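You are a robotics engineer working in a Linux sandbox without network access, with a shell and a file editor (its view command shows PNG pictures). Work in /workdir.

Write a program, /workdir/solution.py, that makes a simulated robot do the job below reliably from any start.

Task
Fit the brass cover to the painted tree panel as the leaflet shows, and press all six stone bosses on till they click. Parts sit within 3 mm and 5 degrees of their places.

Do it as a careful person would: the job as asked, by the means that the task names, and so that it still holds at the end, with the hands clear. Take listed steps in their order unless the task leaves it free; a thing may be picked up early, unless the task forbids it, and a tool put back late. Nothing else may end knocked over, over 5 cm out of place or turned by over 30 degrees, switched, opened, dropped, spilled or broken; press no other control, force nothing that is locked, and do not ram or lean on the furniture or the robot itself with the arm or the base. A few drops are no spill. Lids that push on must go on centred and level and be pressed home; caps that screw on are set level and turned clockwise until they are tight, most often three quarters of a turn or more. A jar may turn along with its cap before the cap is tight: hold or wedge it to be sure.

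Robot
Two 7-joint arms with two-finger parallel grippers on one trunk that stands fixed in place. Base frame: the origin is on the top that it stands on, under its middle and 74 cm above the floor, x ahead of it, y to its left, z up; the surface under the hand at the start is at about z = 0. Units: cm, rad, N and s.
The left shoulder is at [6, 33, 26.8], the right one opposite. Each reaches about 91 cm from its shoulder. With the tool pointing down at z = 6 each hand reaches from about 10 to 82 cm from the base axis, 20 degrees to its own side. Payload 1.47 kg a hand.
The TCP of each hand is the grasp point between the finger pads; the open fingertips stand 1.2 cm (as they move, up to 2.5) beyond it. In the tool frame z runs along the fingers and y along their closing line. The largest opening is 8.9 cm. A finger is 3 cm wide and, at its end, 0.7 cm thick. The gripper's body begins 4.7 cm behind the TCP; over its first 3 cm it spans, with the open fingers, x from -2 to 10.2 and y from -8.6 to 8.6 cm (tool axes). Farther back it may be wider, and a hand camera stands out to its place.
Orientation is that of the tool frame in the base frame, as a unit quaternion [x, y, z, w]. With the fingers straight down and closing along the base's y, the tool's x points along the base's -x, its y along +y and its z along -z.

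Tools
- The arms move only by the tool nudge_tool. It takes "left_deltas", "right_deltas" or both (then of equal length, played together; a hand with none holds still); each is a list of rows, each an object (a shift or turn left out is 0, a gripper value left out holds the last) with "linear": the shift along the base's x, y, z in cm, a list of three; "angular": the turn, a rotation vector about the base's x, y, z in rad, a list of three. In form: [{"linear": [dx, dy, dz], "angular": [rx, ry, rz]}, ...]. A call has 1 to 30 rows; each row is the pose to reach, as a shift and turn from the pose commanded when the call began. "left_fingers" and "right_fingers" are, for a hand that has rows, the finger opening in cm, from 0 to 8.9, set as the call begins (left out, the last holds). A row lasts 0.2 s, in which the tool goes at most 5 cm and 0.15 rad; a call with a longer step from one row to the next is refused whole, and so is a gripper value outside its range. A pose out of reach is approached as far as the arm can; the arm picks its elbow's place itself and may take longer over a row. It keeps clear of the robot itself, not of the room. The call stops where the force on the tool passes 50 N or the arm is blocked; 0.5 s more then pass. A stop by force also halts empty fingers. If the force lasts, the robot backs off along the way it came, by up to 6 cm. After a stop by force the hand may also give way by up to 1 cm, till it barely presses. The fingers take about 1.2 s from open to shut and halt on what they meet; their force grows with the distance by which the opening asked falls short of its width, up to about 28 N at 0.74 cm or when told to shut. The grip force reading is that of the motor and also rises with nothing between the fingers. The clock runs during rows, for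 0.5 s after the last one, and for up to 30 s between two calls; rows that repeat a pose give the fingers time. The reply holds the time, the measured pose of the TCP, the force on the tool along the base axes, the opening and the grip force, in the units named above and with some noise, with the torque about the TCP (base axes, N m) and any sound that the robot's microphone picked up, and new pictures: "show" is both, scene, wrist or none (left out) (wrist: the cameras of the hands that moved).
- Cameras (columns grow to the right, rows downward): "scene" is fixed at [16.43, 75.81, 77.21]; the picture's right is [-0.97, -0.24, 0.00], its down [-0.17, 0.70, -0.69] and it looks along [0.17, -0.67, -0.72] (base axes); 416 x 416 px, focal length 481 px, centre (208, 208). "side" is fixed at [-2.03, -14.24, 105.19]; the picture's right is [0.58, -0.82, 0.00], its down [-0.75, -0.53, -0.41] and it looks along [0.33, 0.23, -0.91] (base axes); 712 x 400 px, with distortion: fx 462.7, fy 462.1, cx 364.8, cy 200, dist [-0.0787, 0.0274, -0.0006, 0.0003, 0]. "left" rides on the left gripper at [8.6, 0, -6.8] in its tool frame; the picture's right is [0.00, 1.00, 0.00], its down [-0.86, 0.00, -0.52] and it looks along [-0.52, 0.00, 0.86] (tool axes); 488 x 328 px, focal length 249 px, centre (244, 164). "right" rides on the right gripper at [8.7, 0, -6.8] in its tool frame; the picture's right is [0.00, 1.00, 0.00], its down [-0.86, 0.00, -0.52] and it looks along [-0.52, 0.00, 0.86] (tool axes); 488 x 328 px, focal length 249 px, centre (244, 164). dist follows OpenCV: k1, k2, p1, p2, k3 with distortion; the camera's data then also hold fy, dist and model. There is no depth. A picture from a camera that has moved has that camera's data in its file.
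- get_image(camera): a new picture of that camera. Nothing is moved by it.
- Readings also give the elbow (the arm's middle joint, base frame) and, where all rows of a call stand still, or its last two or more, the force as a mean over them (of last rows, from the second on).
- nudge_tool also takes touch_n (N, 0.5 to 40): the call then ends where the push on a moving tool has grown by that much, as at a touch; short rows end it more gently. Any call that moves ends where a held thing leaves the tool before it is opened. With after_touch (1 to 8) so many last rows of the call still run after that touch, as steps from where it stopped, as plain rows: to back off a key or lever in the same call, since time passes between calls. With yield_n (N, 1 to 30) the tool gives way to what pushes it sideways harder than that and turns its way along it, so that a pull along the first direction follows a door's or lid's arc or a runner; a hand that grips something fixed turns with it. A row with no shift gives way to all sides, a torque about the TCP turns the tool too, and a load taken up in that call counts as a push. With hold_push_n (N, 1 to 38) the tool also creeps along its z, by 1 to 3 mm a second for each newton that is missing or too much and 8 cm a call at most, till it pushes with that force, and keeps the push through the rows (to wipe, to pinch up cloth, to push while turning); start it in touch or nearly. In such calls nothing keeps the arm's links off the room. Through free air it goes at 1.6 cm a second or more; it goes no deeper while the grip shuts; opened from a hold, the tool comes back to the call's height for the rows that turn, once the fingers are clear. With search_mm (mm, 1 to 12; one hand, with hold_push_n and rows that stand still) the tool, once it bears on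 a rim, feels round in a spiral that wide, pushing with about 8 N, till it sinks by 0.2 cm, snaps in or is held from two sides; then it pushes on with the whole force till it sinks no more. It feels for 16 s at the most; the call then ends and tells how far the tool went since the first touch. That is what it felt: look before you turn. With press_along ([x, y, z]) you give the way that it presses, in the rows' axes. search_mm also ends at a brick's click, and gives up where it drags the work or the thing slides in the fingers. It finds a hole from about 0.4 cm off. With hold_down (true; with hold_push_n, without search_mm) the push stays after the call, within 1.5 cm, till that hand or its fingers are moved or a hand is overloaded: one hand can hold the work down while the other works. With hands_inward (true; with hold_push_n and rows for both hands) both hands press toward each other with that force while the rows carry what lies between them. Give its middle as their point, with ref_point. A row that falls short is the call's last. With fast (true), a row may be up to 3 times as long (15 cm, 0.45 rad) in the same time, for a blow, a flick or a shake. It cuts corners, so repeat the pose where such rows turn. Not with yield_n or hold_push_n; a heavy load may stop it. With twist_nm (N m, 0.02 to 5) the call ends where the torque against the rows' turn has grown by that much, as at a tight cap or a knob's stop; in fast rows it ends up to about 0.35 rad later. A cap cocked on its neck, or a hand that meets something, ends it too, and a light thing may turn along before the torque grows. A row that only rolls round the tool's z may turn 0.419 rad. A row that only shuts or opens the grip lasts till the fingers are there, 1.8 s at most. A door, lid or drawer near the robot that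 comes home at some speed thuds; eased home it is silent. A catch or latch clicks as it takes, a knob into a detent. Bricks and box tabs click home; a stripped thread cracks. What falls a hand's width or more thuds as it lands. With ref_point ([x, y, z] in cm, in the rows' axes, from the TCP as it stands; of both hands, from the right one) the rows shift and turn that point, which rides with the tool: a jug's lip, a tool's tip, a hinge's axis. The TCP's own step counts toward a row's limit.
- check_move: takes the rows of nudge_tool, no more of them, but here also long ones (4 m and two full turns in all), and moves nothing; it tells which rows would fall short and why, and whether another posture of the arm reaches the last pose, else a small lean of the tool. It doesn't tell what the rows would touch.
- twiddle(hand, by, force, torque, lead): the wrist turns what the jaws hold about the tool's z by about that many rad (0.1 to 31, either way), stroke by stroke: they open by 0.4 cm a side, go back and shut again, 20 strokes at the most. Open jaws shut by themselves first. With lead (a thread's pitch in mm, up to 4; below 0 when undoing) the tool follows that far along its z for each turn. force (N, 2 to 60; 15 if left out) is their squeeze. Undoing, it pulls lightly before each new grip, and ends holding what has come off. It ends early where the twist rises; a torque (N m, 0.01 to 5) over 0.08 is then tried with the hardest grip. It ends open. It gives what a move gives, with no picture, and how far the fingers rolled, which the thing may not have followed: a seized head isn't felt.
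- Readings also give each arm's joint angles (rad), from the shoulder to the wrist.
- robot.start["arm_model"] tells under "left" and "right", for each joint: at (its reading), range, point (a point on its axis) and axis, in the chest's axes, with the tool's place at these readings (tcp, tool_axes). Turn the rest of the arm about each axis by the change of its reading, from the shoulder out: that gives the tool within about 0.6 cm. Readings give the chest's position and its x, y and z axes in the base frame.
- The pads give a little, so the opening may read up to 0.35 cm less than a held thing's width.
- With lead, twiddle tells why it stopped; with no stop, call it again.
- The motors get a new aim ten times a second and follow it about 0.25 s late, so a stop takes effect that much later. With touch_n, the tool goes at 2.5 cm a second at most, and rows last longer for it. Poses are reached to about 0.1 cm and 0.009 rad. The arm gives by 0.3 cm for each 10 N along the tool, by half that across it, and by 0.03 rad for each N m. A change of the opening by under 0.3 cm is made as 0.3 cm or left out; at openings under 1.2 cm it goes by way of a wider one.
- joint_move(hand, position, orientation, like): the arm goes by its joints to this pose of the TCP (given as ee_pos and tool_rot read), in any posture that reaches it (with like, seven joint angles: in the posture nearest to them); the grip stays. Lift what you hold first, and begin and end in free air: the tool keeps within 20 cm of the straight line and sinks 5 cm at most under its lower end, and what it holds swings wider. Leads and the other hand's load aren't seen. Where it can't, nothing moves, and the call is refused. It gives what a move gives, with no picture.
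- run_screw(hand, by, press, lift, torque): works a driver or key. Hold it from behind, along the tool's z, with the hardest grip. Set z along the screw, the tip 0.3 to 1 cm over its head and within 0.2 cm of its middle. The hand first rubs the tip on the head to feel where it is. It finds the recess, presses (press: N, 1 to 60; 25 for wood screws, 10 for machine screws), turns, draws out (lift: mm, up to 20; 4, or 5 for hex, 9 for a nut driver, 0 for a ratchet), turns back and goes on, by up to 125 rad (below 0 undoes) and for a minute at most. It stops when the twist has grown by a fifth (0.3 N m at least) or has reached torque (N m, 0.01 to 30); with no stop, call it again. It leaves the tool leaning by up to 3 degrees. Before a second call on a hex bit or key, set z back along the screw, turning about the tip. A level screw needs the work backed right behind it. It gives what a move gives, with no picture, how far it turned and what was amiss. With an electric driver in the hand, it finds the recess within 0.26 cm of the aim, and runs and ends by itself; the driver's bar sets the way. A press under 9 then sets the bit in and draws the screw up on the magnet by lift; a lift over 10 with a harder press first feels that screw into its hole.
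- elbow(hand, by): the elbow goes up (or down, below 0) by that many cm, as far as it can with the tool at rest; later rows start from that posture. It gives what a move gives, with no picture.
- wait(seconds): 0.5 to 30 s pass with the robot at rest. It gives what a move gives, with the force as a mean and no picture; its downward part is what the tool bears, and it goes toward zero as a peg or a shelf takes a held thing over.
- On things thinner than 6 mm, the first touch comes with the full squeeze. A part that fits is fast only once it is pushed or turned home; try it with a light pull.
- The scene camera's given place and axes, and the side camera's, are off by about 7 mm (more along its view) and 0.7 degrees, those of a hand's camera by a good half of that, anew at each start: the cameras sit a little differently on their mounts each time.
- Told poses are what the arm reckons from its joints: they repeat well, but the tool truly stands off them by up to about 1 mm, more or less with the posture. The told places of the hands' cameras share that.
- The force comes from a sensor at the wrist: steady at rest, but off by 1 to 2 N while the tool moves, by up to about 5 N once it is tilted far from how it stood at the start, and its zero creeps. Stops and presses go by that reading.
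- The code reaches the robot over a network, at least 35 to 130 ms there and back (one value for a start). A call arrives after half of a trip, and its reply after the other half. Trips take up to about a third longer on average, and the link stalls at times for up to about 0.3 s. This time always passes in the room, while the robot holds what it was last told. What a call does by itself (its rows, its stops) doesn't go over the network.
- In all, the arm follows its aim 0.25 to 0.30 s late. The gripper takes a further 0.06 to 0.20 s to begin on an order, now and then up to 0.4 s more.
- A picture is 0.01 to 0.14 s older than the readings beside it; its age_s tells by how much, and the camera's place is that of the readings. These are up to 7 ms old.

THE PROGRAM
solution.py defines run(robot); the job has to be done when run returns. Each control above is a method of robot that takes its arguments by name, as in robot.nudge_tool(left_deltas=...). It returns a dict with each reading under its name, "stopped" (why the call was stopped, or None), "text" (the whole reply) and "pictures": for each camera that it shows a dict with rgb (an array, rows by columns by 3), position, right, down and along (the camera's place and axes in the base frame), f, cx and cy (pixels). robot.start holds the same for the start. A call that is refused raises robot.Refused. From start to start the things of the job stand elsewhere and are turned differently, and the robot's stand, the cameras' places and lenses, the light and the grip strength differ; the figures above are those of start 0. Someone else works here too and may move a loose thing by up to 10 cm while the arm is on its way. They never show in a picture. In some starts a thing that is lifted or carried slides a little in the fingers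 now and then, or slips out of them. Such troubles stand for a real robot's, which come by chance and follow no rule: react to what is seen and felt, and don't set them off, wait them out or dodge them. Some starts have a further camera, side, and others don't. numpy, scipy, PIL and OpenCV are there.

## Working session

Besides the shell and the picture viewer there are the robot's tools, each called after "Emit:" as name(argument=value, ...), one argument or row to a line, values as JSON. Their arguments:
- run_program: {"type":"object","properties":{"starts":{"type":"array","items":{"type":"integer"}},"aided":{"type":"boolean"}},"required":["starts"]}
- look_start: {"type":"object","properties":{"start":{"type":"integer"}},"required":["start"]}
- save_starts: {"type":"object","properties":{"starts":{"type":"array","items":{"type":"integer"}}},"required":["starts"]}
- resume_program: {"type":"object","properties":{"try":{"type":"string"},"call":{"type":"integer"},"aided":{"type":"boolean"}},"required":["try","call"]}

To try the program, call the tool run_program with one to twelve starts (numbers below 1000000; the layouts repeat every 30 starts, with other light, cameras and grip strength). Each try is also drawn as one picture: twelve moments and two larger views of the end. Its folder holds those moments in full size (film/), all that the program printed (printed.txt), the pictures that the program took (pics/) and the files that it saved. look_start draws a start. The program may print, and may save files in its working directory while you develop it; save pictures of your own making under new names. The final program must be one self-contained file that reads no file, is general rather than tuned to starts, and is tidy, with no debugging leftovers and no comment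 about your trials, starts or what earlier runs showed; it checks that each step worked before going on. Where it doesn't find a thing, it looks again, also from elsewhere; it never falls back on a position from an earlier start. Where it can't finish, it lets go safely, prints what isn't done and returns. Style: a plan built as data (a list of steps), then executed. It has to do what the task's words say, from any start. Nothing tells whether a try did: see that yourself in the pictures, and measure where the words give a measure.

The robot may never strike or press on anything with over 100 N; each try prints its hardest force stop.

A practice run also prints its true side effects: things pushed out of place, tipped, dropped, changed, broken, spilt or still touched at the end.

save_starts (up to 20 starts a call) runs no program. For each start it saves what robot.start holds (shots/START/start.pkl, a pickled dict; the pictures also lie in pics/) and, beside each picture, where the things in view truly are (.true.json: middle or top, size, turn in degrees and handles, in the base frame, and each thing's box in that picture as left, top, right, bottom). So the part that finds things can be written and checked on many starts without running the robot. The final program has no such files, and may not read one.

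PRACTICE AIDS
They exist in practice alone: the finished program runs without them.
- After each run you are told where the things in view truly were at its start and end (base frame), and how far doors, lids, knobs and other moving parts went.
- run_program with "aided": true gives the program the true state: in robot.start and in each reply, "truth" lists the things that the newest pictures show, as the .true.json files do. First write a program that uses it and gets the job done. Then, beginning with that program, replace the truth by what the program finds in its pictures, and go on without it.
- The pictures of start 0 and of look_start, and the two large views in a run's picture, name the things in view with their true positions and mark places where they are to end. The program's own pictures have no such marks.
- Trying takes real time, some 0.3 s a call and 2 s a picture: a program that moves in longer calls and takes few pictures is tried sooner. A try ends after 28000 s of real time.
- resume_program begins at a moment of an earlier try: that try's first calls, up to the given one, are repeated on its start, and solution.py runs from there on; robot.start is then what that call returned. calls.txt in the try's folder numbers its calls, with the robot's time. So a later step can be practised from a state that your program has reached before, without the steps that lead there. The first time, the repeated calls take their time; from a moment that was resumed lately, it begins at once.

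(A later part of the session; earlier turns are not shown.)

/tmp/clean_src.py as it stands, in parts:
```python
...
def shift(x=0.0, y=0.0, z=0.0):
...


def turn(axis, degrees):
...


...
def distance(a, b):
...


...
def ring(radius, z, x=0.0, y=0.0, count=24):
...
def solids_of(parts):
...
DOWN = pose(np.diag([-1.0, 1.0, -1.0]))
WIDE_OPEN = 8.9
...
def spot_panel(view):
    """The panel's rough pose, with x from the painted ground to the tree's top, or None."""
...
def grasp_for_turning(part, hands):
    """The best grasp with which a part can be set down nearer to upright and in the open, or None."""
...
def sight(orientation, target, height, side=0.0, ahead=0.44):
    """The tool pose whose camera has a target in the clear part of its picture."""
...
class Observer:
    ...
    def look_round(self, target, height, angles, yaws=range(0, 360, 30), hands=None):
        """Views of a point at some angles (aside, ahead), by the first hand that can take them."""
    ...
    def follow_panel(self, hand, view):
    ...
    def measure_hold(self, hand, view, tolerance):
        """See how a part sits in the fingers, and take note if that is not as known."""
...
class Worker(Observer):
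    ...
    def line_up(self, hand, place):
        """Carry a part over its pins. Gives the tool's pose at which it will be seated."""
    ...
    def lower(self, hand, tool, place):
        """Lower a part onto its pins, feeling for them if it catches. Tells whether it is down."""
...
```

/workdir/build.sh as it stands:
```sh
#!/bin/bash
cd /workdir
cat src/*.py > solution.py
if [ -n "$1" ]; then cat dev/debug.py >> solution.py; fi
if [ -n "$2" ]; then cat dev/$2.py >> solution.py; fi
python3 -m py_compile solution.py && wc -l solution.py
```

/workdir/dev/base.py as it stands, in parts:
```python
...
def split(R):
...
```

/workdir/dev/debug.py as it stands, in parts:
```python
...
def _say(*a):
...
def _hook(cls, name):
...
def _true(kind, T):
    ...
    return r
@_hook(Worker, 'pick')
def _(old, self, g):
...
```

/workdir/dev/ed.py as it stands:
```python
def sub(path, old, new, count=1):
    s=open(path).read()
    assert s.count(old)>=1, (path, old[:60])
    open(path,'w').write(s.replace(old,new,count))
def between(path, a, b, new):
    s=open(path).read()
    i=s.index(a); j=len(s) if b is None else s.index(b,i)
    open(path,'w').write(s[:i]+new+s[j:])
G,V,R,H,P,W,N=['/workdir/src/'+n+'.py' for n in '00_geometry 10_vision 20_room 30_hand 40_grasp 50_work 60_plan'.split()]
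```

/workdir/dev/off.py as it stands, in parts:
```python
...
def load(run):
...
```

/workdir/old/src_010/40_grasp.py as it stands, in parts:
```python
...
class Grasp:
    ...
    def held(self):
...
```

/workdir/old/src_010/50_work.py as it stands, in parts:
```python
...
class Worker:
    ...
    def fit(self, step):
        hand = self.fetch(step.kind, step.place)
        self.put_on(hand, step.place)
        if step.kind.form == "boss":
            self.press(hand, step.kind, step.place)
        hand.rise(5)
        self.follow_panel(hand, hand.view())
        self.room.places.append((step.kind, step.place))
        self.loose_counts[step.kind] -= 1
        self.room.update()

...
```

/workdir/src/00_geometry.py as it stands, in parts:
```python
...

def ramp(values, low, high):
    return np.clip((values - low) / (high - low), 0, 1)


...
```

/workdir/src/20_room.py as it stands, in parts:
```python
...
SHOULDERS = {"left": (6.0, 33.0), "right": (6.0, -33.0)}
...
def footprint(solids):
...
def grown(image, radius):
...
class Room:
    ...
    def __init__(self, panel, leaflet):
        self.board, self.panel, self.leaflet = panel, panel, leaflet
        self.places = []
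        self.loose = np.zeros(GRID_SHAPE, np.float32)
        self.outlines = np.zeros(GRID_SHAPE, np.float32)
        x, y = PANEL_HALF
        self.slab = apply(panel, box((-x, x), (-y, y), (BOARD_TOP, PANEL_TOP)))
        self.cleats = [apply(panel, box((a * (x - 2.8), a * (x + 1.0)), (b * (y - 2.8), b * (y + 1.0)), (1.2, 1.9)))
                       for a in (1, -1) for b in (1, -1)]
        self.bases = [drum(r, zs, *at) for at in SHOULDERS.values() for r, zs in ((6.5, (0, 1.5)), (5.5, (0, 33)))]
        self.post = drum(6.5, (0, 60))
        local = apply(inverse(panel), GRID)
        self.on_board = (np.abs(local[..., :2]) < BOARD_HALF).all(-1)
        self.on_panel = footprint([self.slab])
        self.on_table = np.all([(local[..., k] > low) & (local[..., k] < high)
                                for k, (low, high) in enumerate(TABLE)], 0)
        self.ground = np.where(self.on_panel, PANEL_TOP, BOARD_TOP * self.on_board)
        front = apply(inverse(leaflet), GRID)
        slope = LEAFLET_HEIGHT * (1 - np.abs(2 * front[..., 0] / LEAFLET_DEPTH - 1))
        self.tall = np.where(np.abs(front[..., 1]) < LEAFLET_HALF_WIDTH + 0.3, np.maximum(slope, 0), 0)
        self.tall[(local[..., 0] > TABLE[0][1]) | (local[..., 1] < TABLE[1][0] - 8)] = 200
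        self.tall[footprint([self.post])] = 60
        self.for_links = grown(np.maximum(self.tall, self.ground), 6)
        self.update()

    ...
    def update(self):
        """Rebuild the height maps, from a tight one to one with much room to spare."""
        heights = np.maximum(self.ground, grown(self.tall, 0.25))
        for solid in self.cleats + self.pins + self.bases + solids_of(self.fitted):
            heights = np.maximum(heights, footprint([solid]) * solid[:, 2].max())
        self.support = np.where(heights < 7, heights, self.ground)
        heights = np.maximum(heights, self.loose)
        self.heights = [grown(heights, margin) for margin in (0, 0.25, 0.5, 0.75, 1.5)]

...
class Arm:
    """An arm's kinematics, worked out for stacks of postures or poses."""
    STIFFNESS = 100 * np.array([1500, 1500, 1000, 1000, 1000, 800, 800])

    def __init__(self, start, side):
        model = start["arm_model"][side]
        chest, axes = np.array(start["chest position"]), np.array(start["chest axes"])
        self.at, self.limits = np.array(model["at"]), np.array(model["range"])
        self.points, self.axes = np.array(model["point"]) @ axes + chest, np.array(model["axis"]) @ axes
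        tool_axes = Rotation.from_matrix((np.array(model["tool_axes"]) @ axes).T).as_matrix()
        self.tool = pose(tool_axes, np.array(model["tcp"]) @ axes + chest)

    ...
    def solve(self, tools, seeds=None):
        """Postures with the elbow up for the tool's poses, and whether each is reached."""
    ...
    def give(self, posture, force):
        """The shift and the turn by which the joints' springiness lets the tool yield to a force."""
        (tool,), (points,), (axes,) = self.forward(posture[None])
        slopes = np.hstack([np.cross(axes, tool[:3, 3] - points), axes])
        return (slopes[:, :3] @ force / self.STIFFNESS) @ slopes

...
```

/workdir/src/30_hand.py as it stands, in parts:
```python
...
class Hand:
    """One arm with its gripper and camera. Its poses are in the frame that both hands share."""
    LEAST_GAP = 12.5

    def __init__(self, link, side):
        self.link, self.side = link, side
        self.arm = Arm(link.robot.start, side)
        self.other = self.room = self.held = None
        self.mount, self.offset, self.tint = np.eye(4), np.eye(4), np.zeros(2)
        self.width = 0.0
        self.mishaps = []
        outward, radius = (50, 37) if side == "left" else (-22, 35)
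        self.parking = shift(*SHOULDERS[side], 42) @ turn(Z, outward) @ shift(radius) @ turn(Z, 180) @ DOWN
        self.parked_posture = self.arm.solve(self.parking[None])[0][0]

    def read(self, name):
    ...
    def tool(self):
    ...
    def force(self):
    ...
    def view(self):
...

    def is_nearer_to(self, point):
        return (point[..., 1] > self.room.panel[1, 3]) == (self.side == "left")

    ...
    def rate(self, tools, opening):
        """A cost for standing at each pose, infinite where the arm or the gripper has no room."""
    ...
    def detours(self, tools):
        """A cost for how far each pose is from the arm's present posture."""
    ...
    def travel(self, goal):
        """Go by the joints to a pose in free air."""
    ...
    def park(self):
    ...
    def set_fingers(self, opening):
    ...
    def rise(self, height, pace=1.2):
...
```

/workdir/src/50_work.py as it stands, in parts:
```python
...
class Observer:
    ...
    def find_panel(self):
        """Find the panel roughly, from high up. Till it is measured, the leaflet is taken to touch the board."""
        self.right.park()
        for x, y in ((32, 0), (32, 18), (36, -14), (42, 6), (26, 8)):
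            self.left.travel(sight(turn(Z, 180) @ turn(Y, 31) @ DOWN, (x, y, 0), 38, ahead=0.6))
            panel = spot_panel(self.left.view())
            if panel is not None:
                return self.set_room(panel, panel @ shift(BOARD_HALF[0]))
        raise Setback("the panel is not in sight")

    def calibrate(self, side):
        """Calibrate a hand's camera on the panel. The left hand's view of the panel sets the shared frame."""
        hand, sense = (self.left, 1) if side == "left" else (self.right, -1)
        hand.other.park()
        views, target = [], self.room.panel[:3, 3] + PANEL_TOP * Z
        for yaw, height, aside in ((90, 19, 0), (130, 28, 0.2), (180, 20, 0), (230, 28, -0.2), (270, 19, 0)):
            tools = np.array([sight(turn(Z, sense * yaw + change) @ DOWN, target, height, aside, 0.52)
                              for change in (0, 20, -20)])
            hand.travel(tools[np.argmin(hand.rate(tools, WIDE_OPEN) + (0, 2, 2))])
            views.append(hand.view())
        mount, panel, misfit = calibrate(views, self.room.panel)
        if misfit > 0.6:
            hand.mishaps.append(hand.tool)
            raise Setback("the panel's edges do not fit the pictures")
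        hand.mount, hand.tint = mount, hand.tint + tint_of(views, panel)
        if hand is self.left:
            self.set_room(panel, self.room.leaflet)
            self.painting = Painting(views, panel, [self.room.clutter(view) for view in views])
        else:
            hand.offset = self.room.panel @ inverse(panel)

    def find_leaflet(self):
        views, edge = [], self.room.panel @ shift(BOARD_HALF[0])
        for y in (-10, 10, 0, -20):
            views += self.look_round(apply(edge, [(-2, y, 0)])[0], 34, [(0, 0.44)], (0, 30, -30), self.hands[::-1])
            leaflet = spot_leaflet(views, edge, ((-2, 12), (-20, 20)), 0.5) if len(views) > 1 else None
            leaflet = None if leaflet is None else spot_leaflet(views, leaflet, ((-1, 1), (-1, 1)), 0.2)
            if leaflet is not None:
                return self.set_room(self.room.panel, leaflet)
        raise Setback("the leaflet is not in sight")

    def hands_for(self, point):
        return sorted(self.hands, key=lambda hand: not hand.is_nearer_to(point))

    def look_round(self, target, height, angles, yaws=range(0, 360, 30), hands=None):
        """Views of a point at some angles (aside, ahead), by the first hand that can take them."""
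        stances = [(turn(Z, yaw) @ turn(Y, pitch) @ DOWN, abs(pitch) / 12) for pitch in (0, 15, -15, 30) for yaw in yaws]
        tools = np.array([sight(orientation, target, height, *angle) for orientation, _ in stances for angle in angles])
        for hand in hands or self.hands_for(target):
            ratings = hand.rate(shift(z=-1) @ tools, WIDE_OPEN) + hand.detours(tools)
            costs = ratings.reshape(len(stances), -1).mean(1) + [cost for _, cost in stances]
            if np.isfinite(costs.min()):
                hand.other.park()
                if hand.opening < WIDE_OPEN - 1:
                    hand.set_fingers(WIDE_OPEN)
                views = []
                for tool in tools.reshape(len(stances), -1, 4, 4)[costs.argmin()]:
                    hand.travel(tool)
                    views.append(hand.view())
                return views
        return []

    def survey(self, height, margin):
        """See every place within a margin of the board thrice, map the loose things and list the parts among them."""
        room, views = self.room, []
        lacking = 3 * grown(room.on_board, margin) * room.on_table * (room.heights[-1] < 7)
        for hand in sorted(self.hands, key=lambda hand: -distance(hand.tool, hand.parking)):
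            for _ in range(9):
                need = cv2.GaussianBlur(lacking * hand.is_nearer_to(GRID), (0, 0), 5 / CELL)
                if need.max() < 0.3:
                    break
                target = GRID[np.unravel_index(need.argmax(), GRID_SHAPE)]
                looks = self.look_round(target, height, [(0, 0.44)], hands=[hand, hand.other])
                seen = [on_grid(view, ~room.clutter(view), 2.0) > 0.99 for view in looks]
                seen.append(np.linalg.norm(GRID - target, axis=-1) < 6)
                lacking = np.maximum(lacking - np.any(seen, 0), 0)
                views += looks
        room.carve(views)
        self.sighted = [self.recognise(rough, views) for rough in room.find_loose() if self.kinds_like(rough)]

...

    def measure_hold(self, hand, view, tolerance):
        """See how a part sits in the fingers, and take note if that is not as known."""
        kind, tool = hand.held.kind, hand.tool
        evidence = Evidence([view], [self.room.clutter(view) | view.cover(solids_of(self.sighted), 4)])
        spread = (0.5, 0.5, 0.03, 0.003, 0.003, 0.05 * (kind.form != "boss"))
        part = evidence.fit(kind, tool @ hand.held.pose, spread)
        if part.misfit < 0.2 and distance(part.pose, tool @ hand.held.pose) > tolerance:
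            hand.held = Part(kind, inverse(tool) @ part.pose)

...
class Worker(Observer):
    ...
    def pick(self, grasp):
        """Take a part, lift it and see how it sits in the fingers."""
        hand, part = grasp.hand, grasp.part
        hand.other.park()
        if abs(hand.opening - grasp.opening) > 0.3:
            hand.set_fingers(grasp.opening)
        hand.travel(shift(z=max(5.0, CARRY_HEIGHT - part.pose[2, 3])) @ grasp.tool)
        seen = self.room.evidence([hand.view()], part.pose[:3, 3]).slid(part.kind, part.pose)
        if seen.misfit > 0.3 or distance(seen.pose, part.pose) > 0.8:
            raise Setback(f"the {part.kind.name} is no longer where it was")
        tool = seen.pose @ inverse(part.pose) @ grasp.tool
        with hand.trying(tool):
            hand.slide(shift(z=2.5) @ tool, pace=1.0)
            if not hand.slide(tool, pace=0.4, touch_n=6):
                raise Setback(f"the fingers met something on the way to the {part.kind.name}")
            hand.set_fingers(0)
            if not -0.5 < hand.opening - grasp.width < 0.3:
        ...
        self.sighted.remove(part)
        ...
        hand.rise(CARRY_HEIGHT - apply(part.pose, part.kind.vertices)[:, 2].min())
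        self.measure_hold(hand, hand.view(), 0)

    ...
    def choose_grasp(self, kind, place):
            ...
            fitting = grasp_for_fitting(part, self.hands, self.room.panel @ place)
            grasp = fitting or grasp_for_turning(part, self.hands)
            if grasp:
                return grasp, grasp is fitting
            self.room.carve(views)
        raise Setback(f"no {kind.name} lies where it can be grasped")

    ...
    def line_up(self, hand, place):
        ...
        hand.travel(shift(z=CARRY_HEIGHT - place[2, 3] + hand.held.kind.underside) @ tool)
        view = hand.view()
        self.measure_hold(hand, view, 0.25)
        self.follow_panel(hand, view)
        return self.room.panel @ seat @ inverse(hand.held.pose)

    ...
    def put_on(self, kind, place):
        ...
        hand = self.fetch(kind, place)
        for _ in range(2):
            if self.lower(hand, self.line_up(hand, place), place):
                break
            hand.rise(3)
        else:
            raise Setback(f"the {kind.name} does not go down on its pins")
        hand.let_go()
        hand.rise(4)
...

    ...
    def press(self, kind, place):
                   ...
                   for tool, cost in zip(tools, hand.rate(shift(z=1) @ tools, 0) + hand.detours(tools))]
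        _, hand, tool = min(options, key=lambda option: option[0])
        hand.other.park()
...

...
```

```bash
cd /workdir && python3 - <<'E'
exec(open('/workdir/dev/ed.py').read())
sub(H,'LEAST_GAP = 12.5','LEAST_GAP = 13.3')
sub(H,'(50, 37) if side','(40, 37) if side')
sub(R,'''        self.tall[footprint([self.post])] = 60
''','''        self.for_links = grown(np.maximum(self.tall, self.ground + 60 * footprint([self.post])), 6)
        for at, height in (((0, 0), 60), *((at, 33) for at in SHOULDERS.values())):
            self.tall[footprint([ring(8, 0, *at)])] = height
''')
sub(R,'''        self.for_links = grown(np.maximum(self.tall, self.ground), 6)
''','')
sub(R,'self.cleats + self.pins + self.bases + solids_of(self.fitted):','self.cleats + self.pins + solids_of(self.fitted):')
between(W,'    def look_round','    def survey','''    def look_round(self, target, height, angles, yaws=range(0, 360, 30), favourite=None):
        """Views of a point at some angles (aside, ahead), by the hand and from the side that are the easiest."""
        stances = [(turn(Z, yaw) @ turn(Y, pitch) @ DOWN, abs(pitch) / 12) for pitch in (0, 15, -15, 30) for yaw in yaws]
        tools = np.array([sight(orientation, target, height, *angle) for orientation, _ in stances for angle in angles])
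        options = []
        for hand in self.hands:
            ratings = hand.rate(shift(z=-1) @ tools, WIDE_OPEN) + hand.detours(tools)
            ratings += 4 * (hand is not favourite if favourite else not hand.is_nearer_to(target))
            costs = ratings.reshape(len(stances), -1).mean(1) + [cost for _, cost in stances]
            options.append((costs.min(), hand, tools.reshape(len(stances), -1, 4, 4)[costs.argmin()]))
        cost, hand, tools = min(options, key=first)
        if not np.isfinite(cost):
            return []
        hand.other.park()
        if hand.opening < WIDE_OPEN - 1:
            hand.set_fingers(WIDE_OPEN)
        return [hand.view_from(tool) for tool in tools]

''')
between(W,'    def hands_for','    def look_round','')
sub(W,'(0, 30, -30), self.hands[::-1])','(0, 30, -30), self.right)')
sub(W,'hands=[hand, hand.other])','favourite=hand)')
sub(H,'''    def is_nearer_to''','''    def view_from(self, tool):
        self.travel(tool)
        return self.view()

    def is_nearer_to''')
sub(W,'''            self.left.travel(sight(turn(Z, 180) @ turn(Y, 31) @ DOWN, (x, y, 0), 38, ahead=0.6))
            panel = spot_panel(self.left.view())
''','''            panel = spot_panel(self.left.view_from(sight(turn(Z, 180) @ turn(Y, 31) @ DOWN, (x, y, 0), 38, ahead=0.6)))
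''')
sub(W,'''            hand.travel(tools[np.argmin(hand.rate(tools, WIDE_OPEN) + (0, 2, 2))])
            views.append(hand.view())
''','''            views.append(hand.view_from(tools[np.argmin(hand.rate(tools, WIDE_OPEN) + (0, 2, 2))]))
''')
sub(G,'''def ramp(values''','''def first(option):
    return option[0]


def ramp(values''')
for f in (P,W):
    s=open(f).read().replace('key=lambda option: option[0]','key=first'); open(f,'w').write(s)
sub(W,'''            grasp = fitting or grasp_for_turning(part, self.hands)
            if grasp:
                return grasp, grasp is fitting
''','''            turning = None if fitting and fitting.cost < 5 else grasp_for_turning(part, self.hands)
            if turning and (fitting is None or turning.cost + 3 < fitting.cost):
                return turning, False
            if fitting:
                return fitting, True
''')
sub(W,'''        view = hand.view()
        self.measure_hold(hand, view, 0.25)
        self.follow_panel(hand, view)
''','''        self.follow_panel(hand, hand.view())
''')
sub(W,'''        for _ in range(2):
            if self.lower(hand, self.line_up(hand, place), place):
                break
            hand.rise(3)
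        else:
            raise''','''        if not self.lower(hand, self.line_up(hand, place), place):
            raise''')
sub(W,'self.measure_hold(hand, hand.view(), 0)','self.measure_hold(hand, hand.view())')
sub(W,'def measure_hold(self, hand, view, tolerance):','def measure_hold(self, hand, view):')
sub(W,' and distance(part.pose, tool @ hand.held.pose) > tolerance','')
sub(W,', and take note if that is not as known','')
sub('/workdir/dev/debug.py','''@_hook(Worker, 'pick')''','''@_hook(Observer, 'follow_panel')
def _(old, self, hand, view):
    if hand.held:
        d, s = _true(hand.held.kind, hand.tool @ hand.held.pose)
        _say(' HOVER', hand.held.kind.name, 'v%d' % view.index, 'ERR(tool)', None if d is None else np.round(d @ hand.tool[:3, :3], 2), s)
    return old(self, hand, view)
@_hook(Worker, 'pick')''')
E
./build.sh dev; grep -A14 "STEP press" runs/012_start25/printed.txt | grep nudge | cut -c1-130 | sed -n '3,12p;14,24p'
```

```text
1794 solution.py
   .214 t330 nudge l {'touch_n': 4} -> [39.81, 1.83, 9.3] F[-0.4, 0.4, 0.3] w0.00 stopped in row 7 (left hand): the force on the t
   .215 t331 nudge l  -> [39.74, 1.9, 9.3] F[0.4, -0.2, 4.4] w0.00 
   .216 t333 nudge l  -> [39.67, 1.99, 9.27] F[3.3, -3.3, 10.1] w0.00 
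   .217 t335 nudge l  -> [39.6, 2.07, 9.23] F[4.0, -3.2, 17.5] w0.00 
   .218 t336 nudge l  -> [39.58, 2.06, 9.2] F[5.4, -5.7, 23.8] w0.00 
   .219 t338 nudge l  -> [39.57, 2.09, 9.18] F[7.7, -5.9, 29.0] w0.00 
   .220 t339 nudge l  -> [39.58, 2.1, 9.1] F[8.4, -8.2, 30.9] w0.00 heard: snap
   .221 t342 nudge l  -> [39.66, 2.05, 9.1] F[0.5, -0.6, 19.8] w0.00 
   .222 t344 nudge l  -> [39.16, 2.55, 12.8] F[-0.1, 0.1, -0.3] w0.00 
   .223 t346 nudge l {'left_fingers': 8.9} -> [39.18, 2.53, 12.82] F[0.0, 0.1, -0.1] w8.90 
   .252 t385 nudge l  -> [39.85, -11.88, 9.72] F[0.2, 0.1, -0.1] w0.00 
   .253 t387 nudge l {'touch_n': 4} -> [39.9, -11.94, 9.29] F[-0.1, 0.2, 0.7] w0.00 stopped in row 7 (left hand): the force on the
   .254 t389 nudge l  -> [39.83, -11.89, 9.3] F[1.0, -0.6, 5.0] w0.00 
   .255 t391 nudge l  -> [39.77, -11.78, 9.26] F[2.7, -3.3, 12.2] w0.00 
   .256 t393 nudge l  -> [39.75, -11.76, 9.19] F[3.5, -5.6, 18.8] w0.00 
   .257 t395 nudge l  -> [39.77, -11.77, 9.14] F[6.0, -7.1, 25.9] w0.00 heard: snap
   .258 t397 nudge l  -> [39.86, -11.85, 9.16] F[2.7, -2.0, 13.6] w0.00 
   .259 t399 nudge l  -> [39.42, -11.41, 13.0] F[0.0, 0.0, -0.1] w0.00 
   .260 t401 nudge l {'left_fingers': 8.9} -> [39.42, -11.4, 13.01] F[0.1, 0.1, -0.3] w8.90 
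   .483 t708 nudge r {'right_fingers': 0.0} -> [22.33, 2.47, 14.29] F[0.4, 0.0, -0.3] w0.00 
   .485 t711 nudge r  -> [21.99, 1.73, 9.73] F[0.3, 0.2, 0.0] w0.00 
```

```bash
cd /workdir && cat > /tmp/a.py <<'E'
exec(open('/workdir/dev/off.py').read())
import re
rows=[]
pat=re.compile(r"nudge (\w) (\{.*\})? -> \[(.*?)\] F\[(.*?)\] w([\d.]+)(.*)")
def Cj(arm,p):
    b=np.degrees(np.arctan2(p[1]-arm.points[0][1],p[0]-6))
    q=arm.solve((shift(*p)@turn(Z,b+180)@DOWN)[None])[0][0]
    return np.array([arm.give(q,e)[:3] for e in np.eye(3)]).T
for d in sorted(glob.glob('runs/012_*')+glob.glob('runs/010_*')):
    st=pickle.load(open('shots/%s/start.pkl'%d.split('start')[1],'rb')); A={s[0]:Arm(st,s) for s in ('left','right')}
    L=[l for l in open(d+'/printed.txt') if ' nudge ' in l or ' joint ' in l]
    P=[pat.search(l) for l in L]
    new='012' in d
    for i,m in enumerate(P):
        if not m: continue
        if new and m.group(2)=="{'touch_n': 4}": un=P[i-1]; seq=(12,25,34,41,46,49,55,62)
        elif not new and i>1 and P[i-1] and P[i-1].group(2) and "fingers': 0.0" in P[i-1].group(2) and float(m.group(5))<0.1 and 9<eval(m.group(3))[2]<10.5: un=m; seq=(15,30,40,47,55)
        else: continue
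        u=np.array(eval(un.group(4))); prev=m; cum=np.zeros(3); p0=np.array(eval(m.group(3))); C=Cj(A[m.group(1)],p0); S=[]
        for k,f in enumerate(seq):
            n=P[i+1+k]
            if not n or 'stopped' in n.group(6): break
            F=np.array(eval(prev.group(4)))-u
            mv=C@(F-f*Z) if new else (F-f*Z)*[.015,.015,.03]-0.45*Z*(k==0)
            cum=cum+mv
            S.append((np.array(eval(n.group(3)))-p0-cum,np.array(eval(n.group(4)))-u)); prev=n
            if 'snap' in n.group(6): break
        for (e0,F0),(e1,F1) in zip(S,S[1:]):
            if F0[2]>3: rows.append((new,e1-e0,F1-F0,C))
print(len(rows))
for sel in (0,1,None):
    R=[r for r in rows if sel is None or r[0]==sel]
    M=np.vstack([np.c_[r[2]*[1,1,0],r[2]*[0,0,1],r[3]@r[2]] for r in R]); y=np.concatenate([r[1] for r in R])
    x=np.linalg.lstsq(M,y,rcond=None)[0]; print(sel,len(R),np.round(x,4).tolist(),np.std((M@x-y).reshape(-1,3),0),np.std(y.reshape(-1,3),0))
print(np.round(rows[-1][3],4).tolist())
for r in rows[:6]+rows[-6:]: print(r[0],r[1],r[2],r[3]@r[2])
E
python3 /tmp/a.py
```

```text
107
0 87 [0.0082, 0.0323, 1.0801] [0.04 0.04 0.05] [0.04 0.07 0.08]
1 20 [-0.0196, 0.0122, 1.7747] [0.04 0.03 0.05] [0.07 0.23 0.11]
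None 107 [0.0133, 0.029, 1.2463] [0.04 0.04 0.05] [0.07 0.12 0.1 ]
[[0.0256, 0.0028, 0.0097], [0.0028, 0.0305, 0.021], [0.0097, 0.021, 0.0225]]
False [ 0.15 -0.13  0.62] [-3.   2.1 11.9] [ 0.15 -0.1   0.25]
False [ 0.04 -0.    0.54] [-4.4  3.  10.5] [ 0.08 -0.05  0.17]
False [ 0.14 -0.1   0.64] [-2.6  3.4 11.2] [ 0.13 -0.1   0.3 ]
False [ 0.05 -0.08  0.68] [-2.2  2.2  9.5] [ 0.1  -0.11  0.27]
False [ 0.07 -0.06  0.57] [-3.5  2.8  9.9] [ 0.07 -0.11  0.25]
False [ 0.05 -0.12  0.57] [-0.8  0.9 10. ] [ 0.12 -0.15  0.18]
True [ 0.21 -0.27  0.66] [ 1.7 -2.7  7.2] [ 0.15 -0.22  0.34]
True [ 0.24 -0.32  0.62] [ 0.8 -2.3  6.6] [ 0.1  -0.21  0.3 ]
True [ 0.28 -0.28  0.6 ] [ 2.5 -1.5  7.1] [ 0.2  -0.16  0.33]
True [0.09 0.22 0.37] [0.5 1.  3.8] [0.05 0.11 0.11]
True [0.18 0.44 0.47] [2.2 4.  6.5] [0.13 0.26 0.25]
True [0.16 0.3  0.38] [1.2 1.8 5.3] [0.09 0.17 0.17]
```

```bash
cd /workdir && python3 - <<'E'
exec(open('/workdir/dev/ed.py').read())
sub(R,'''    STIFFNESS = 100 * np.array([1500, 1500, 1000, 1000, 1000, 800, 800])
''','''    JOINT_STIFFNESS = 100 * np.array([1250, 1250, 850, 850, 850, 650, 650])
    TOOL_GIVE = np.array([0.015, 0.015, 0.03])
''')
sub(R,'''the joints' springiness lets the tool yield to a force."""''','''the upright tool and the joints yield to a force on the tool."""''')
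sub(R,'''return (slopes[:, :3] @ force / self.STIFFNESS) @ slopes''','''return (slopes[:, :3] @ force / self.JOINT_STIFFNESS) @ slopes + np.r_[self.TOOL_GIVE * force, 0, 0, 0]''')
E
./build.sh dev; cat > dev/sum.sh <<'E'
#!/bin/bash
# dev/sum.sh RUN : setbacks per start
for d in /workdir/runs/$(printf %03d $1)_start*; do echo "== $(basename $d): $(grep -E '^(Not done|The cover|Traceback)' $d/printed.txt | cut -c1-70) | $(grep '^real' $d/printed.txt)"; grep -E "^(lay|set|press|find|calib|check)" $d/printed.txt | cut -c1-150 | uniq -c; done
E
chmod +x dev/sum.sh
```

```text
1795 solution.py
```

Emit:
run_program(
  starts=[0,1,2,11,12,14,15,20,22,25,29,27],
  aided=true,
)

```text
start 0: the program ran to its end; ended at 1272 s after 761 calls; force stops 7, the hardest at 140 N; side effects: none; picture: runs/015_start0/film.png
truly, at the start (base frame, cm): long brass strip middle [35.6, 11.6, 1.8], turned -180.0 degrees; long brass strip middle [35.2, 23.6, 1.8], turned 163.0 degrees; short brass strip middle [42.9, -16.9, 1.8], turned -156.0 degrees; short brass strip middle [35.3, -30.5, 1.8], turned -23.0 degrees; brass arch middle [21.2, -19.4, 1.6], turned 167.0 degrees; red stone boss middle [42.4, 43.4, 1.0], turned -23.0 degrees; red stone boss middle [19.6, 16.2, 1.4], turned -136.0 degrees; red stone boss middle [19.7, 32.8, 1.4], turned 155.0 degrees; red stone boss middle [46.3, 33.9, 2.2], turned 117.0 degrees; green stone boss middle [18.2, 24.6, 0.9], turned 76.0 degrees; green stone boss middle [26.1, 41.3, 1.0], turned 174.0 degrees; painted tree panel middle [35.9, 0.0, 3.5], turned -90.0 degrees; brass cover work board middle [35.9, 0.0, 1.0], turned -90.0 degrees; brass cover leaflet middle [61.9, 0.0, 13.3], turned -90.0 degrees
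truly, at the end (base frame, cm): long brass strip middle [35.9, -6.9, 4.2], turned 1.0 degrees; long brass strip middle [35.8, 6.9, 4.2], turned 0.0 degrees; short brass strip middle [44.8, 0.0, 4.2], turned -90.0 degrees; short brass strip middle [27.0, -0.1, 4.2], turned -90.0 degrees; brass arch middle [21.2, -19.4, 1.6], turned 166.0 degrees; red stone boss middle [44.8, -6.8, 5.8], turned -119.0 degrees; red stone boss middle [26.9, 6.8, 5.8], turned -94.0 degrees; red stone boss middle [19.7, 32.8, 1.4], turned 156.0 degrees; red stone boss middle [44.7, 7.0, 5.8], turned 72.0 degrees; green stone boss middle [18.2, 24.6, 0.9], turned 76.0 degrees; green stone boss middle [26.1, 41.3, 1.0], turned 174.0 degrees

start 1: the program ran to its end; ended at 983 s after 595 calls; force stops 0; side effects: none; picture: runs/015_start1/film.png
truly, at the start (base frame, cm): long brass strip middle [32.9, 12.0, 1.8], turned 0.0 degrees; long brass strip middle [47.6, 34.6, 1.2], turned -78.0 degrees; short brass strip middle [41.9, -29.5, 1.8], turned -90.0 degrees; short brass strip middle [35.9, -29.5, 1.8], turned -90.0 degrees; brass arch middle [17.6, -20.5, 1.8], turned 142.0 degrees; red stone boss middle [20.6, 6.7, 2.2], turned -68.0 degrees; red stone boss middle [22.4, 31.5, 2.2], turned -44.0 degrees; red stone boss middle [14.5, 16.1, 1.4], turned 14.0 degrees; red stone boss middle [28.7, 33.3, 2.2], turned 17.0 degrees; green stone boss middle [40.4, 21.1, 2.2], turned 165.0 degrees; green stone boss middle [12.8, 5.7, 0.9], turned 43.0 degrees; brass cover leaflet middle [56.9, -5.0, 13.3], turned -90.0 degrees; painted tree panel middle [30.9, -5.0, 3.5], turned -90.0 degrees; brass cover work board middle [30.9, -5.0, 1.0], turned -90.0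 degrees
truly, at the end (base frame, cm): long brass strip middle [30.9, -12.0, 4.2], turned -180.0 degrees; long brass strip middle [30.9, 1.9, 4.2], turned -180.0 degrees; short brass strip middle [39.8, -5.0, 4.2], turned -90.0 degrees; short brass strip middle [21.9, -5.1, 4.2], turned -90.0 degrees; brass arch middle [34.4, -5.0, 4.2], turned -90.0 degrees; red stone boss middle [39.8, 1.9, 5.8], turned -38.0 degrees; red stone boss middle [22.0, -12.0, 5.8], turned -132.0 degrees; red stone boss middle [22.0, 1.8, 5.8], turned 61.0 degrees; red stone boss middle [39.8, -11.9, 5.8], turned 2.0 degrees; green stone boss middle [32.7, -1.4, 5.8], turned 105.0 degrees; green stone boss middle [32.7, -8.6, 5.8], turned 149.0 degrees

start 2: the program ran to its end; ended at 817 s after 490 calls; force stops 0; side effects: none; picture: runs/015_start2/film.png
truly, at the start (base frame, cm): long brass strip middle [37.9, 7.0, 1.8], turned 0.0 degrees; long brass strip middle [19.6, 19.8, 1.4], turned -98.0 degrees; short brass strip middle [46.6, -38.9, 1.8], turned 98.0 degrees; short brass strip middle [38.0, -40.1, 1.8], turned 98.0 degrees; brass arch middle [20.0, -14.0, 1.5], turned 70.0 degrees; red stone boss middle [52.2, 25.8, 1.0], turned 94.0 degrees; red stone boss middle [26.5, 27.7, 2.2], turned 94.0 degrees; red stone boss middle [33.6, 1.1, 2.2], turned -41.0 degrees; red stone boss middle [21.6, -1.7, 2.2], turned 47.0 degrees; green stone boss middle [40.2, 26.7, 2.2], turned 12.0 degrees; green stone boss middle [43.5, 22.5, 2.2], turned 28.0 degrees; brass cover leaflet middle [62.2, -15.1, 13.3], turned -90.0 degrees; painted tree panel middle [35.9, -10.0, 3.5], turned -90.0 degrees; brass cover work board middle [35.9, -10.0, 1.0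], turned -90.0 degrees
truly, at the end (base frame, cm): long brass strip middle [36.0, -16.9, 4.2], turned -180.0 degrees; long brass strip middle [35.9, -3.2, 4.2], turned -180.0 degrees; short brass strip middle [44.9, -10.0, 4.2], turned -90.0 degrees; short brass strip middle [27.1, -10.1, 4.2], turned -90.0 degrees; brass arch middle [39.4, -9.9, 4.2], turned -89.0 degrees; red stone boss middle [27.0, -3.1, 5.8], turned 49.0 degrees; red stone boss middle [27.1, -16.9, 5.8], turned 38.0 degrees; red stone boss middle [44.8, -3.1, 5.8], turned 3.0 degrees; red stone boss middle [44.9, -16.9, 5.8], turned -2.0 degrees; green stone boss middle [37.7, -6.4, 5.8], turned -16.0 degrees; green stone boss middle [37.8, -13.6, 5.8], turned -16.0 degrees

start 11: the program ran to its end; ended at 806 s after 500 calls; force stops 0; side effects: none; picture: runs/015_start11/film.png
truly, at the start (base frame, cm): long brass strip middle [40.3, -2.1, 1.8], turned 172.0 degrees; long brass strip middle [39.8, 5.9, 1.8], turned 6.0 degrees; short brass strip middle [48.8, -47.8, 1.8], turned 104.0 degrees; short brass strip middle [33.4, -43.6, 1.8], turned -167.0 degrees; brass arch middle [23.7, -34.2, 1.8], turned -15.0 degrees; red stone boss middle [30.1, 24.2, 2.2], turned 146.0 degrees; red stone boss middle [18.3, 22.4, 1.0], turned -6.0 degrees; red stone boss middle [50.8, 13.1, 2.2], turned 119.0 degrees; red stone boss middle [21.4, 13.0, 2.2], turned -1.0 degrees; green stone boss middle [32.5, 18.6, 2.2], turned 98.0 degrees; green stone boss middle [43.4, 27.9, 0.9], turned -27.0 degrees; painted tree panel middle [35.9, -15.0, 3.5], turned -90.0 degrees; brass cover work board middle [35.9, -15.0, 1.0], turned -90.0 degrees; brass cover leaflet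 middle [61.9, -15.0, 13.3], turned -90.0 degrees
truly, at the end (base frame, cm): long brass strip middle [35.9, -21.9, 4.2], turned 180.0 degrees; long brass strip middle [35.9, -8.0, 4.2], turned 180.0 degrees; short brass strip middle [44.8, -14.9, 4.2], turned -90.0 degrees; short brass strip middle [27.0, -14.9, 4.2], turned -90.0 degrees; brass arch middle [39.3, -15.0, 4.2], turned -90.0 degrees; red stone boss middle [27.0, -8.0, 5.8], turned 101.0 degrees; red stone boss middle [26.9, -21.8, 5.8], turned 77.0 degrees; red stone boss middle [44.7, -21.9, 5.8], turned 58.0 degrees; red stone boss middle [44.8, -8.1, 5.8], turned -1.0 degrees; green stone boss middle [37.7, -11.3, 5.8], turned 67.0 degrees; green stone boss middle [37.7, -18.5, 5.8], turned 134.0 degrees

start 12: the program ran to its end; ended at 1617 s after 1021 calls; force stops 1, the hardest at 65 N; side effects: none; picture: runs/015_start12/film.png
truly, at the start (base frame, cm): long brass strip middle [25.3, 35.7, 1.7], turned 93.0 degrees; long brass strip middle [32.9, 18.5, 1.8], turned 0.0 degrees; short brass strip middle [42.4, -33.9, 1.8], turned 88.0 degrees; short brass strip middle [33.5, -38.1, 1.8], turned 98.0 degrees; brass arch middle [21.1, -28.3, 1.8], turned -80.0 degrees; red stone boss middle [31.9, 33.9, 2.2], turned 70.0 degrees; red stone boss middle [43.8, 3.6, 2.2], turned 8.0 degrees; red stone boss middle [37.7, 30.8, 2.2], turned -28.0 degrees; red stone boss middle [11.2, 20.2, 1.2], turned 84.0 degrees; green stone boss middle [43.6, 24.5, 2.2], turned -11.0 degrees; green stone boss middle [18.8, 25.5, 2.2], turned 12.0 degrees; brass cover leaflet middle [56.9, -5.0, 13.3], turned -90.0 degrees; painted tree panel middle [30.9, -5.0, 3.5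], turned -90.0 degrees; brass cover work board middle [30.9, -5.0, 1.0], turned -90.0 degrees
truly, at the end (base frame, cm): long brass strip middle [30.7, 1.9, 4.2], turned 180.0 degrees; long brass strip middle [30.8, -11.9, 4.2], turned 180.0 degrees; short brass strip middle [39.7, -5.0, 4.2], turned 90.0 degrees; short brass strip middle [21.9, -5.0, 4.2], turned -90.0 degrees; brass arch middle [21.1, -28.3, 1.8], turned -80.0 degrees; red stone boss middle [21.9, 1.9, 5.8], turned 11.0 degrees; red stone boss middle [39.7, 1.9, 5.8], turned 127.0 degrees; red stone boss middle [39.7, -11.9, 5.8], turned -87.0 degrees; red stone boss middle [11.2, 20.2, 1.2], turned 84.0 degrees; green stone boss middle [43.6, 24.5, 2.2], turned -11.0 degrees; green stone boss middle [18.8, 25.5, 2.2], turned 12.0 degrees

start 14: the simulator could not run this start; take another

start 15: the program ran to its end; ended at 802 s after 483 calls; force stops 0; side effects: none; picture: runs/015_start15/film.png
truly, at the start (base frame, cm): long brass strip middle [21.2, 27.7, 1.8], turned -61.0 degrees; long brass strip middle [27.7, 13.3, 1.8], turned -172.0 degrees; short brass strip middle [46.9, -34.5, 1.8], turned -90.0 degrees; short brass strip middle [28.5, -38.1, 1.8], turned 162.0 degrees; brass arch middle [26.8, -27.7, 1.8], turned -147.0 degrees; red stone boss middle [21.1, 5.7, 2.2], turned 45.0 degrees; red stone boss middle [49.3, 27.8, 2.2], turned -15.0 degrees; red stone boss middle [42.3, 24.9, 2.2], turned 78.0 degrees; red stone boss middle [32.6, 34.7, 1.1], turned 4.0 degrees; green stone boss middle [44.3, 3.6, 2.2], turned -178.0 degrees; green stone boss middle [43.8, 33.8, 0.9], turned 120.0 degrees; brass cover leaflet middle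 [62.0, -15.0, 13.3], turned -90.0 degrees; painted tree panel middle [35.9, -10.0, 3.5], turned -90.0 degrees; brass cover work board middle [35.9, -10.0, 1.0], turned -90.0 degrees
truly, at the end (base frame, cm): long brass strip middle [35.6, -3.0, 4.2], turned -179.0 degrees; long brass strip middle [35.7, -16.9, 4.2], turned 1.0 degrees; short brass strip middle [44.6, -9.8, 4.2], turned 91.0 degrees; short brass strip middle [26.8, -10.1, 4.2], turned -89.0 degrees; brass arch middle [39.0, -9.9, 4.2], turned -89.0 degrees; red stone boss middle [26.6, -3.1, 5.8], turned 61.0 degrees; red stone boss middle [44.4, -2.9, 5.8], turned -58.0 degrees; red stone boss middle [44.6, -16.7, 5.8], turned 42.0 degrees; red stone boss middle [26.8, -16.9, 5.8], turned 147.0 degrees; green stone boss middle [37.4, -6.3, 5.8], turned -162.0 degrees; green stone boss middle [37.5, -13.5, 5.8], turned 81.0 degrees

start 20: the simulator could not run this start; take another

start 22: the simulator could not run this start; take another

start 25: the program ran to its end; ended at 866 s after 537 calls; force stops 0; side effects: none; picture: runs/015_start25/film.png
truly, at the start (base frame, cm): long brass strip middle [34.6, 10.5, 1.8], turned 176.0 degrees; long brass strip middle [26.9, 17.0, 1.8], turned -4.0 degrees; short brass strip middle [43.5, -22.5, 1.8], turned 91.0 degrees; short brass strip middle [35.9, -29.5, 1.8], turned -90.0 degrees; brass arch middle [25.8, -29.0, 1.8], turned -155.0 degrees; red stone boss middle [22.0, 34.2, 2.2], turned -142.0 degrees; red stone boss middle [43.9, 1.8, 2.2], turned -83.0 degrees; red stone boss middle [43.7, 26.6, 2.2], turned 69.0 degrees; red stone boss middle [22.1, 26.8, 2.2], turned 102.0 degrees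; green stone boss middle [16.7, -1.5, 2.2], turned -75.0 degrees; green stone boss middle [34.7, 33.3, 2.2], turned -178.0 degrees; painted tree panel middle [30.9, -5.0, 3.5], turned -90.0 degrees; brass cover leaflet middle [56.9, -5.0, 13.3], turned -90.0 degrees; brass cover work board middle [30.9, -5.0, 1.0], turned -90.0 degrees
truly, at the end (base frame, cm): long brass strip middle [30.9, -12.0, 4.2], turned 0.0 degrees; long brass strip middle [30.9, 1.9, 4.2], turned -180.0 degrees; short brass strip middle [22.0, -5.0, 4.2], turned 90.0 degrees; short brass strip middle [39.7, -5.0, 4.2], turned -90.0 degrees; brass arch middle [34.3, -5.1, 4.2], turned -91.0 degrees; red stone boss middle [22.0, -11.9, 5.8], turned 126.0 degrees; red stone boss middle [39.8, -11.9, 5.8], turned 37.0 degrees; red stone boss middle [39.8, 1.9, 5.8], turned 39.0 degrees; red stone boss middle [22.0, 1.9, 5.8], turned 41.0 degrees; green stone boss middle [32.7, -8.6, 5.8], turned -134.0 degrees; green stone boss middle [32.7, -1.4, 5.8], turned 136.0 degrees

start 29: the program ran to its end; ended at 2759 s after 1640 calls; force stops 2, the hardest at 60 N; side effects: none; picture: runs/015_start29/film.png
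truly, at the start (base frame, cm): long brass strip middle [13.4, -1.2, 0.6], turned -88.0 degrees; long brass strip middle [22.9, 20.4, 1.8], turned 137.0 degrees; short brass strip middle [41.9, -29.5, 1.8], turned -90.0 degrees; short brass strip middle [34.5, -38.8, 1.8], turned 102.0 degrees; brass arch middle [33.8, -24.2, 1.8], turned 173.0 degrees; red stone boss middle [16.8, 30.8, 2.2], turned -180.0 degrees; red stone boss middle [44.3, 33.9, 2.2], turned 135.0 degrees; red stone boss middle [50.7, 27.3, 1.1], turned -81.0 degrees; red stone boss middle [24.3, 36.4, 1.4], turned -155.0 degrees; green stone boss middle [43.2, 7.2, 2.2], turned -69.0 degrees; green stone boss middle [40.2, 26.3, 2.2], turned -88.0 degrees; brass cover leaflet middle [56.9, -5.0, 13.3], turned -90.0 degrees; painted tree panel middle [30.9, -5.0, 3.5], turned -90.0 degrees; brass cover work board middle [30.9, -5.0, 1.0], turned -90.0 degrees
truly, at the end (base frame, cm): long brass strip middle [30.8, 2.0, 4.2], turned -180.0 degrees; long brass strip middle [30.8, -11.8, 4.2], turned 0.0 degrees; short brass strip middle [39.7, -4.9, 4.2], turned -90.0 degrees; short brass strip middle [21.9, -4.9, 4.2], turned -90.0 degrees; brass arch middle [33.8, -24.2, 1.8], turned 173.0 degrees; red stone boss middle [16.8, 30.8, 2.2], turned -180.0 degrees; red stone boss middle [39.7, 2.0, 5.8], turned 90.0 degrees; red stone boss middle [21.9, 2.0, 5.8], turned -89.0 degrees; red stone boss middle [39.7, -11.8, 5.8], turned -90.0 degrees; green stone boss middle [43.2, 7.2, 2.2], turned -69.0 degrees; green stone boss middle [40.2, 26.3, 2.2], turned -88.0 degrees

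start 27: the program ran to its end; ended at 813 s after 485 calls; force stops 0; side effects: none; picture: runs/015_start27/film.png
truly, at the start (base frame, cm): long brass strip middle [37.9, 7.0, 1.8], turned 0.0 degrees; long brass strip middle [19.4, 13.2, 1.7], turned -173.0 degrees; short brass strip middle [51.3, -39.1, 1.7], turned 153.0 degrees; short brass strip middle [37.7, -40.3, 1.8], turned 69.0 degrees; brass arch middle [24.1, -26.3, 1.8], turned -144.0 degrees; red stone boss middle [48.7, -6.3, 2.2], turned 76.0 degrees; red stone boss middle [43.1, 22.3, 2.2], turned 176.0 degrees; red stone boss middle [19.6, 25.6, 1.4], turned -108.0 degrees; red stone boss middle [24.0, 3.2, 2.2], turned -40.0 degrees; green stone boss middle [22.7, 19.7, 2.2], turned -44.0 degrees; green stone boss middle [41.8, 28.5, 2.2], turned -62.0 degrees; painted tree panel middle [35.9, -10.0, 3.5], turned -90.0 degrees; brass cover work board middle [35.9, -10.0, 1.0], turned -90.0 degrees; brass cover leaflet middle [61.9, -10.0, 13.3], turned -90.0 degrees
truly, at the end (base frame, cm): long brass strip middle [35.9, -16.9, 4.2], turned -180.0 degrees; long brass strip middle [35.9, -3.1, 4.2], turned 0.0 degrees; short brass strip middle [27.0, -10.1, 4.2], turned -90.0 degrees; short brass strip middle [44.8, -10.0, 4.2], turned 90.0 degrees; brass arch middle [39.4, -10.1, 4.2], turned -90.0 degrees; red stone boss middle [44.8, -3.1, 5.8], turned -149.0 degrees; red stone boss middle [27.0, -3.2, 5.8], turned 146.0 degrees; red stone boss middle [27.0, -17.0, 5.8], turned 113.0 degrees; red stone boss middle [44.8, -16.9, 5.8], turned -40.0 degrees; green stone boss middle [37.7, -13.6, 5.8], turned -58.0 degrees; green stone boss middle [37.7,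 -6.4, 5.8], turned -107.0 degrees
```

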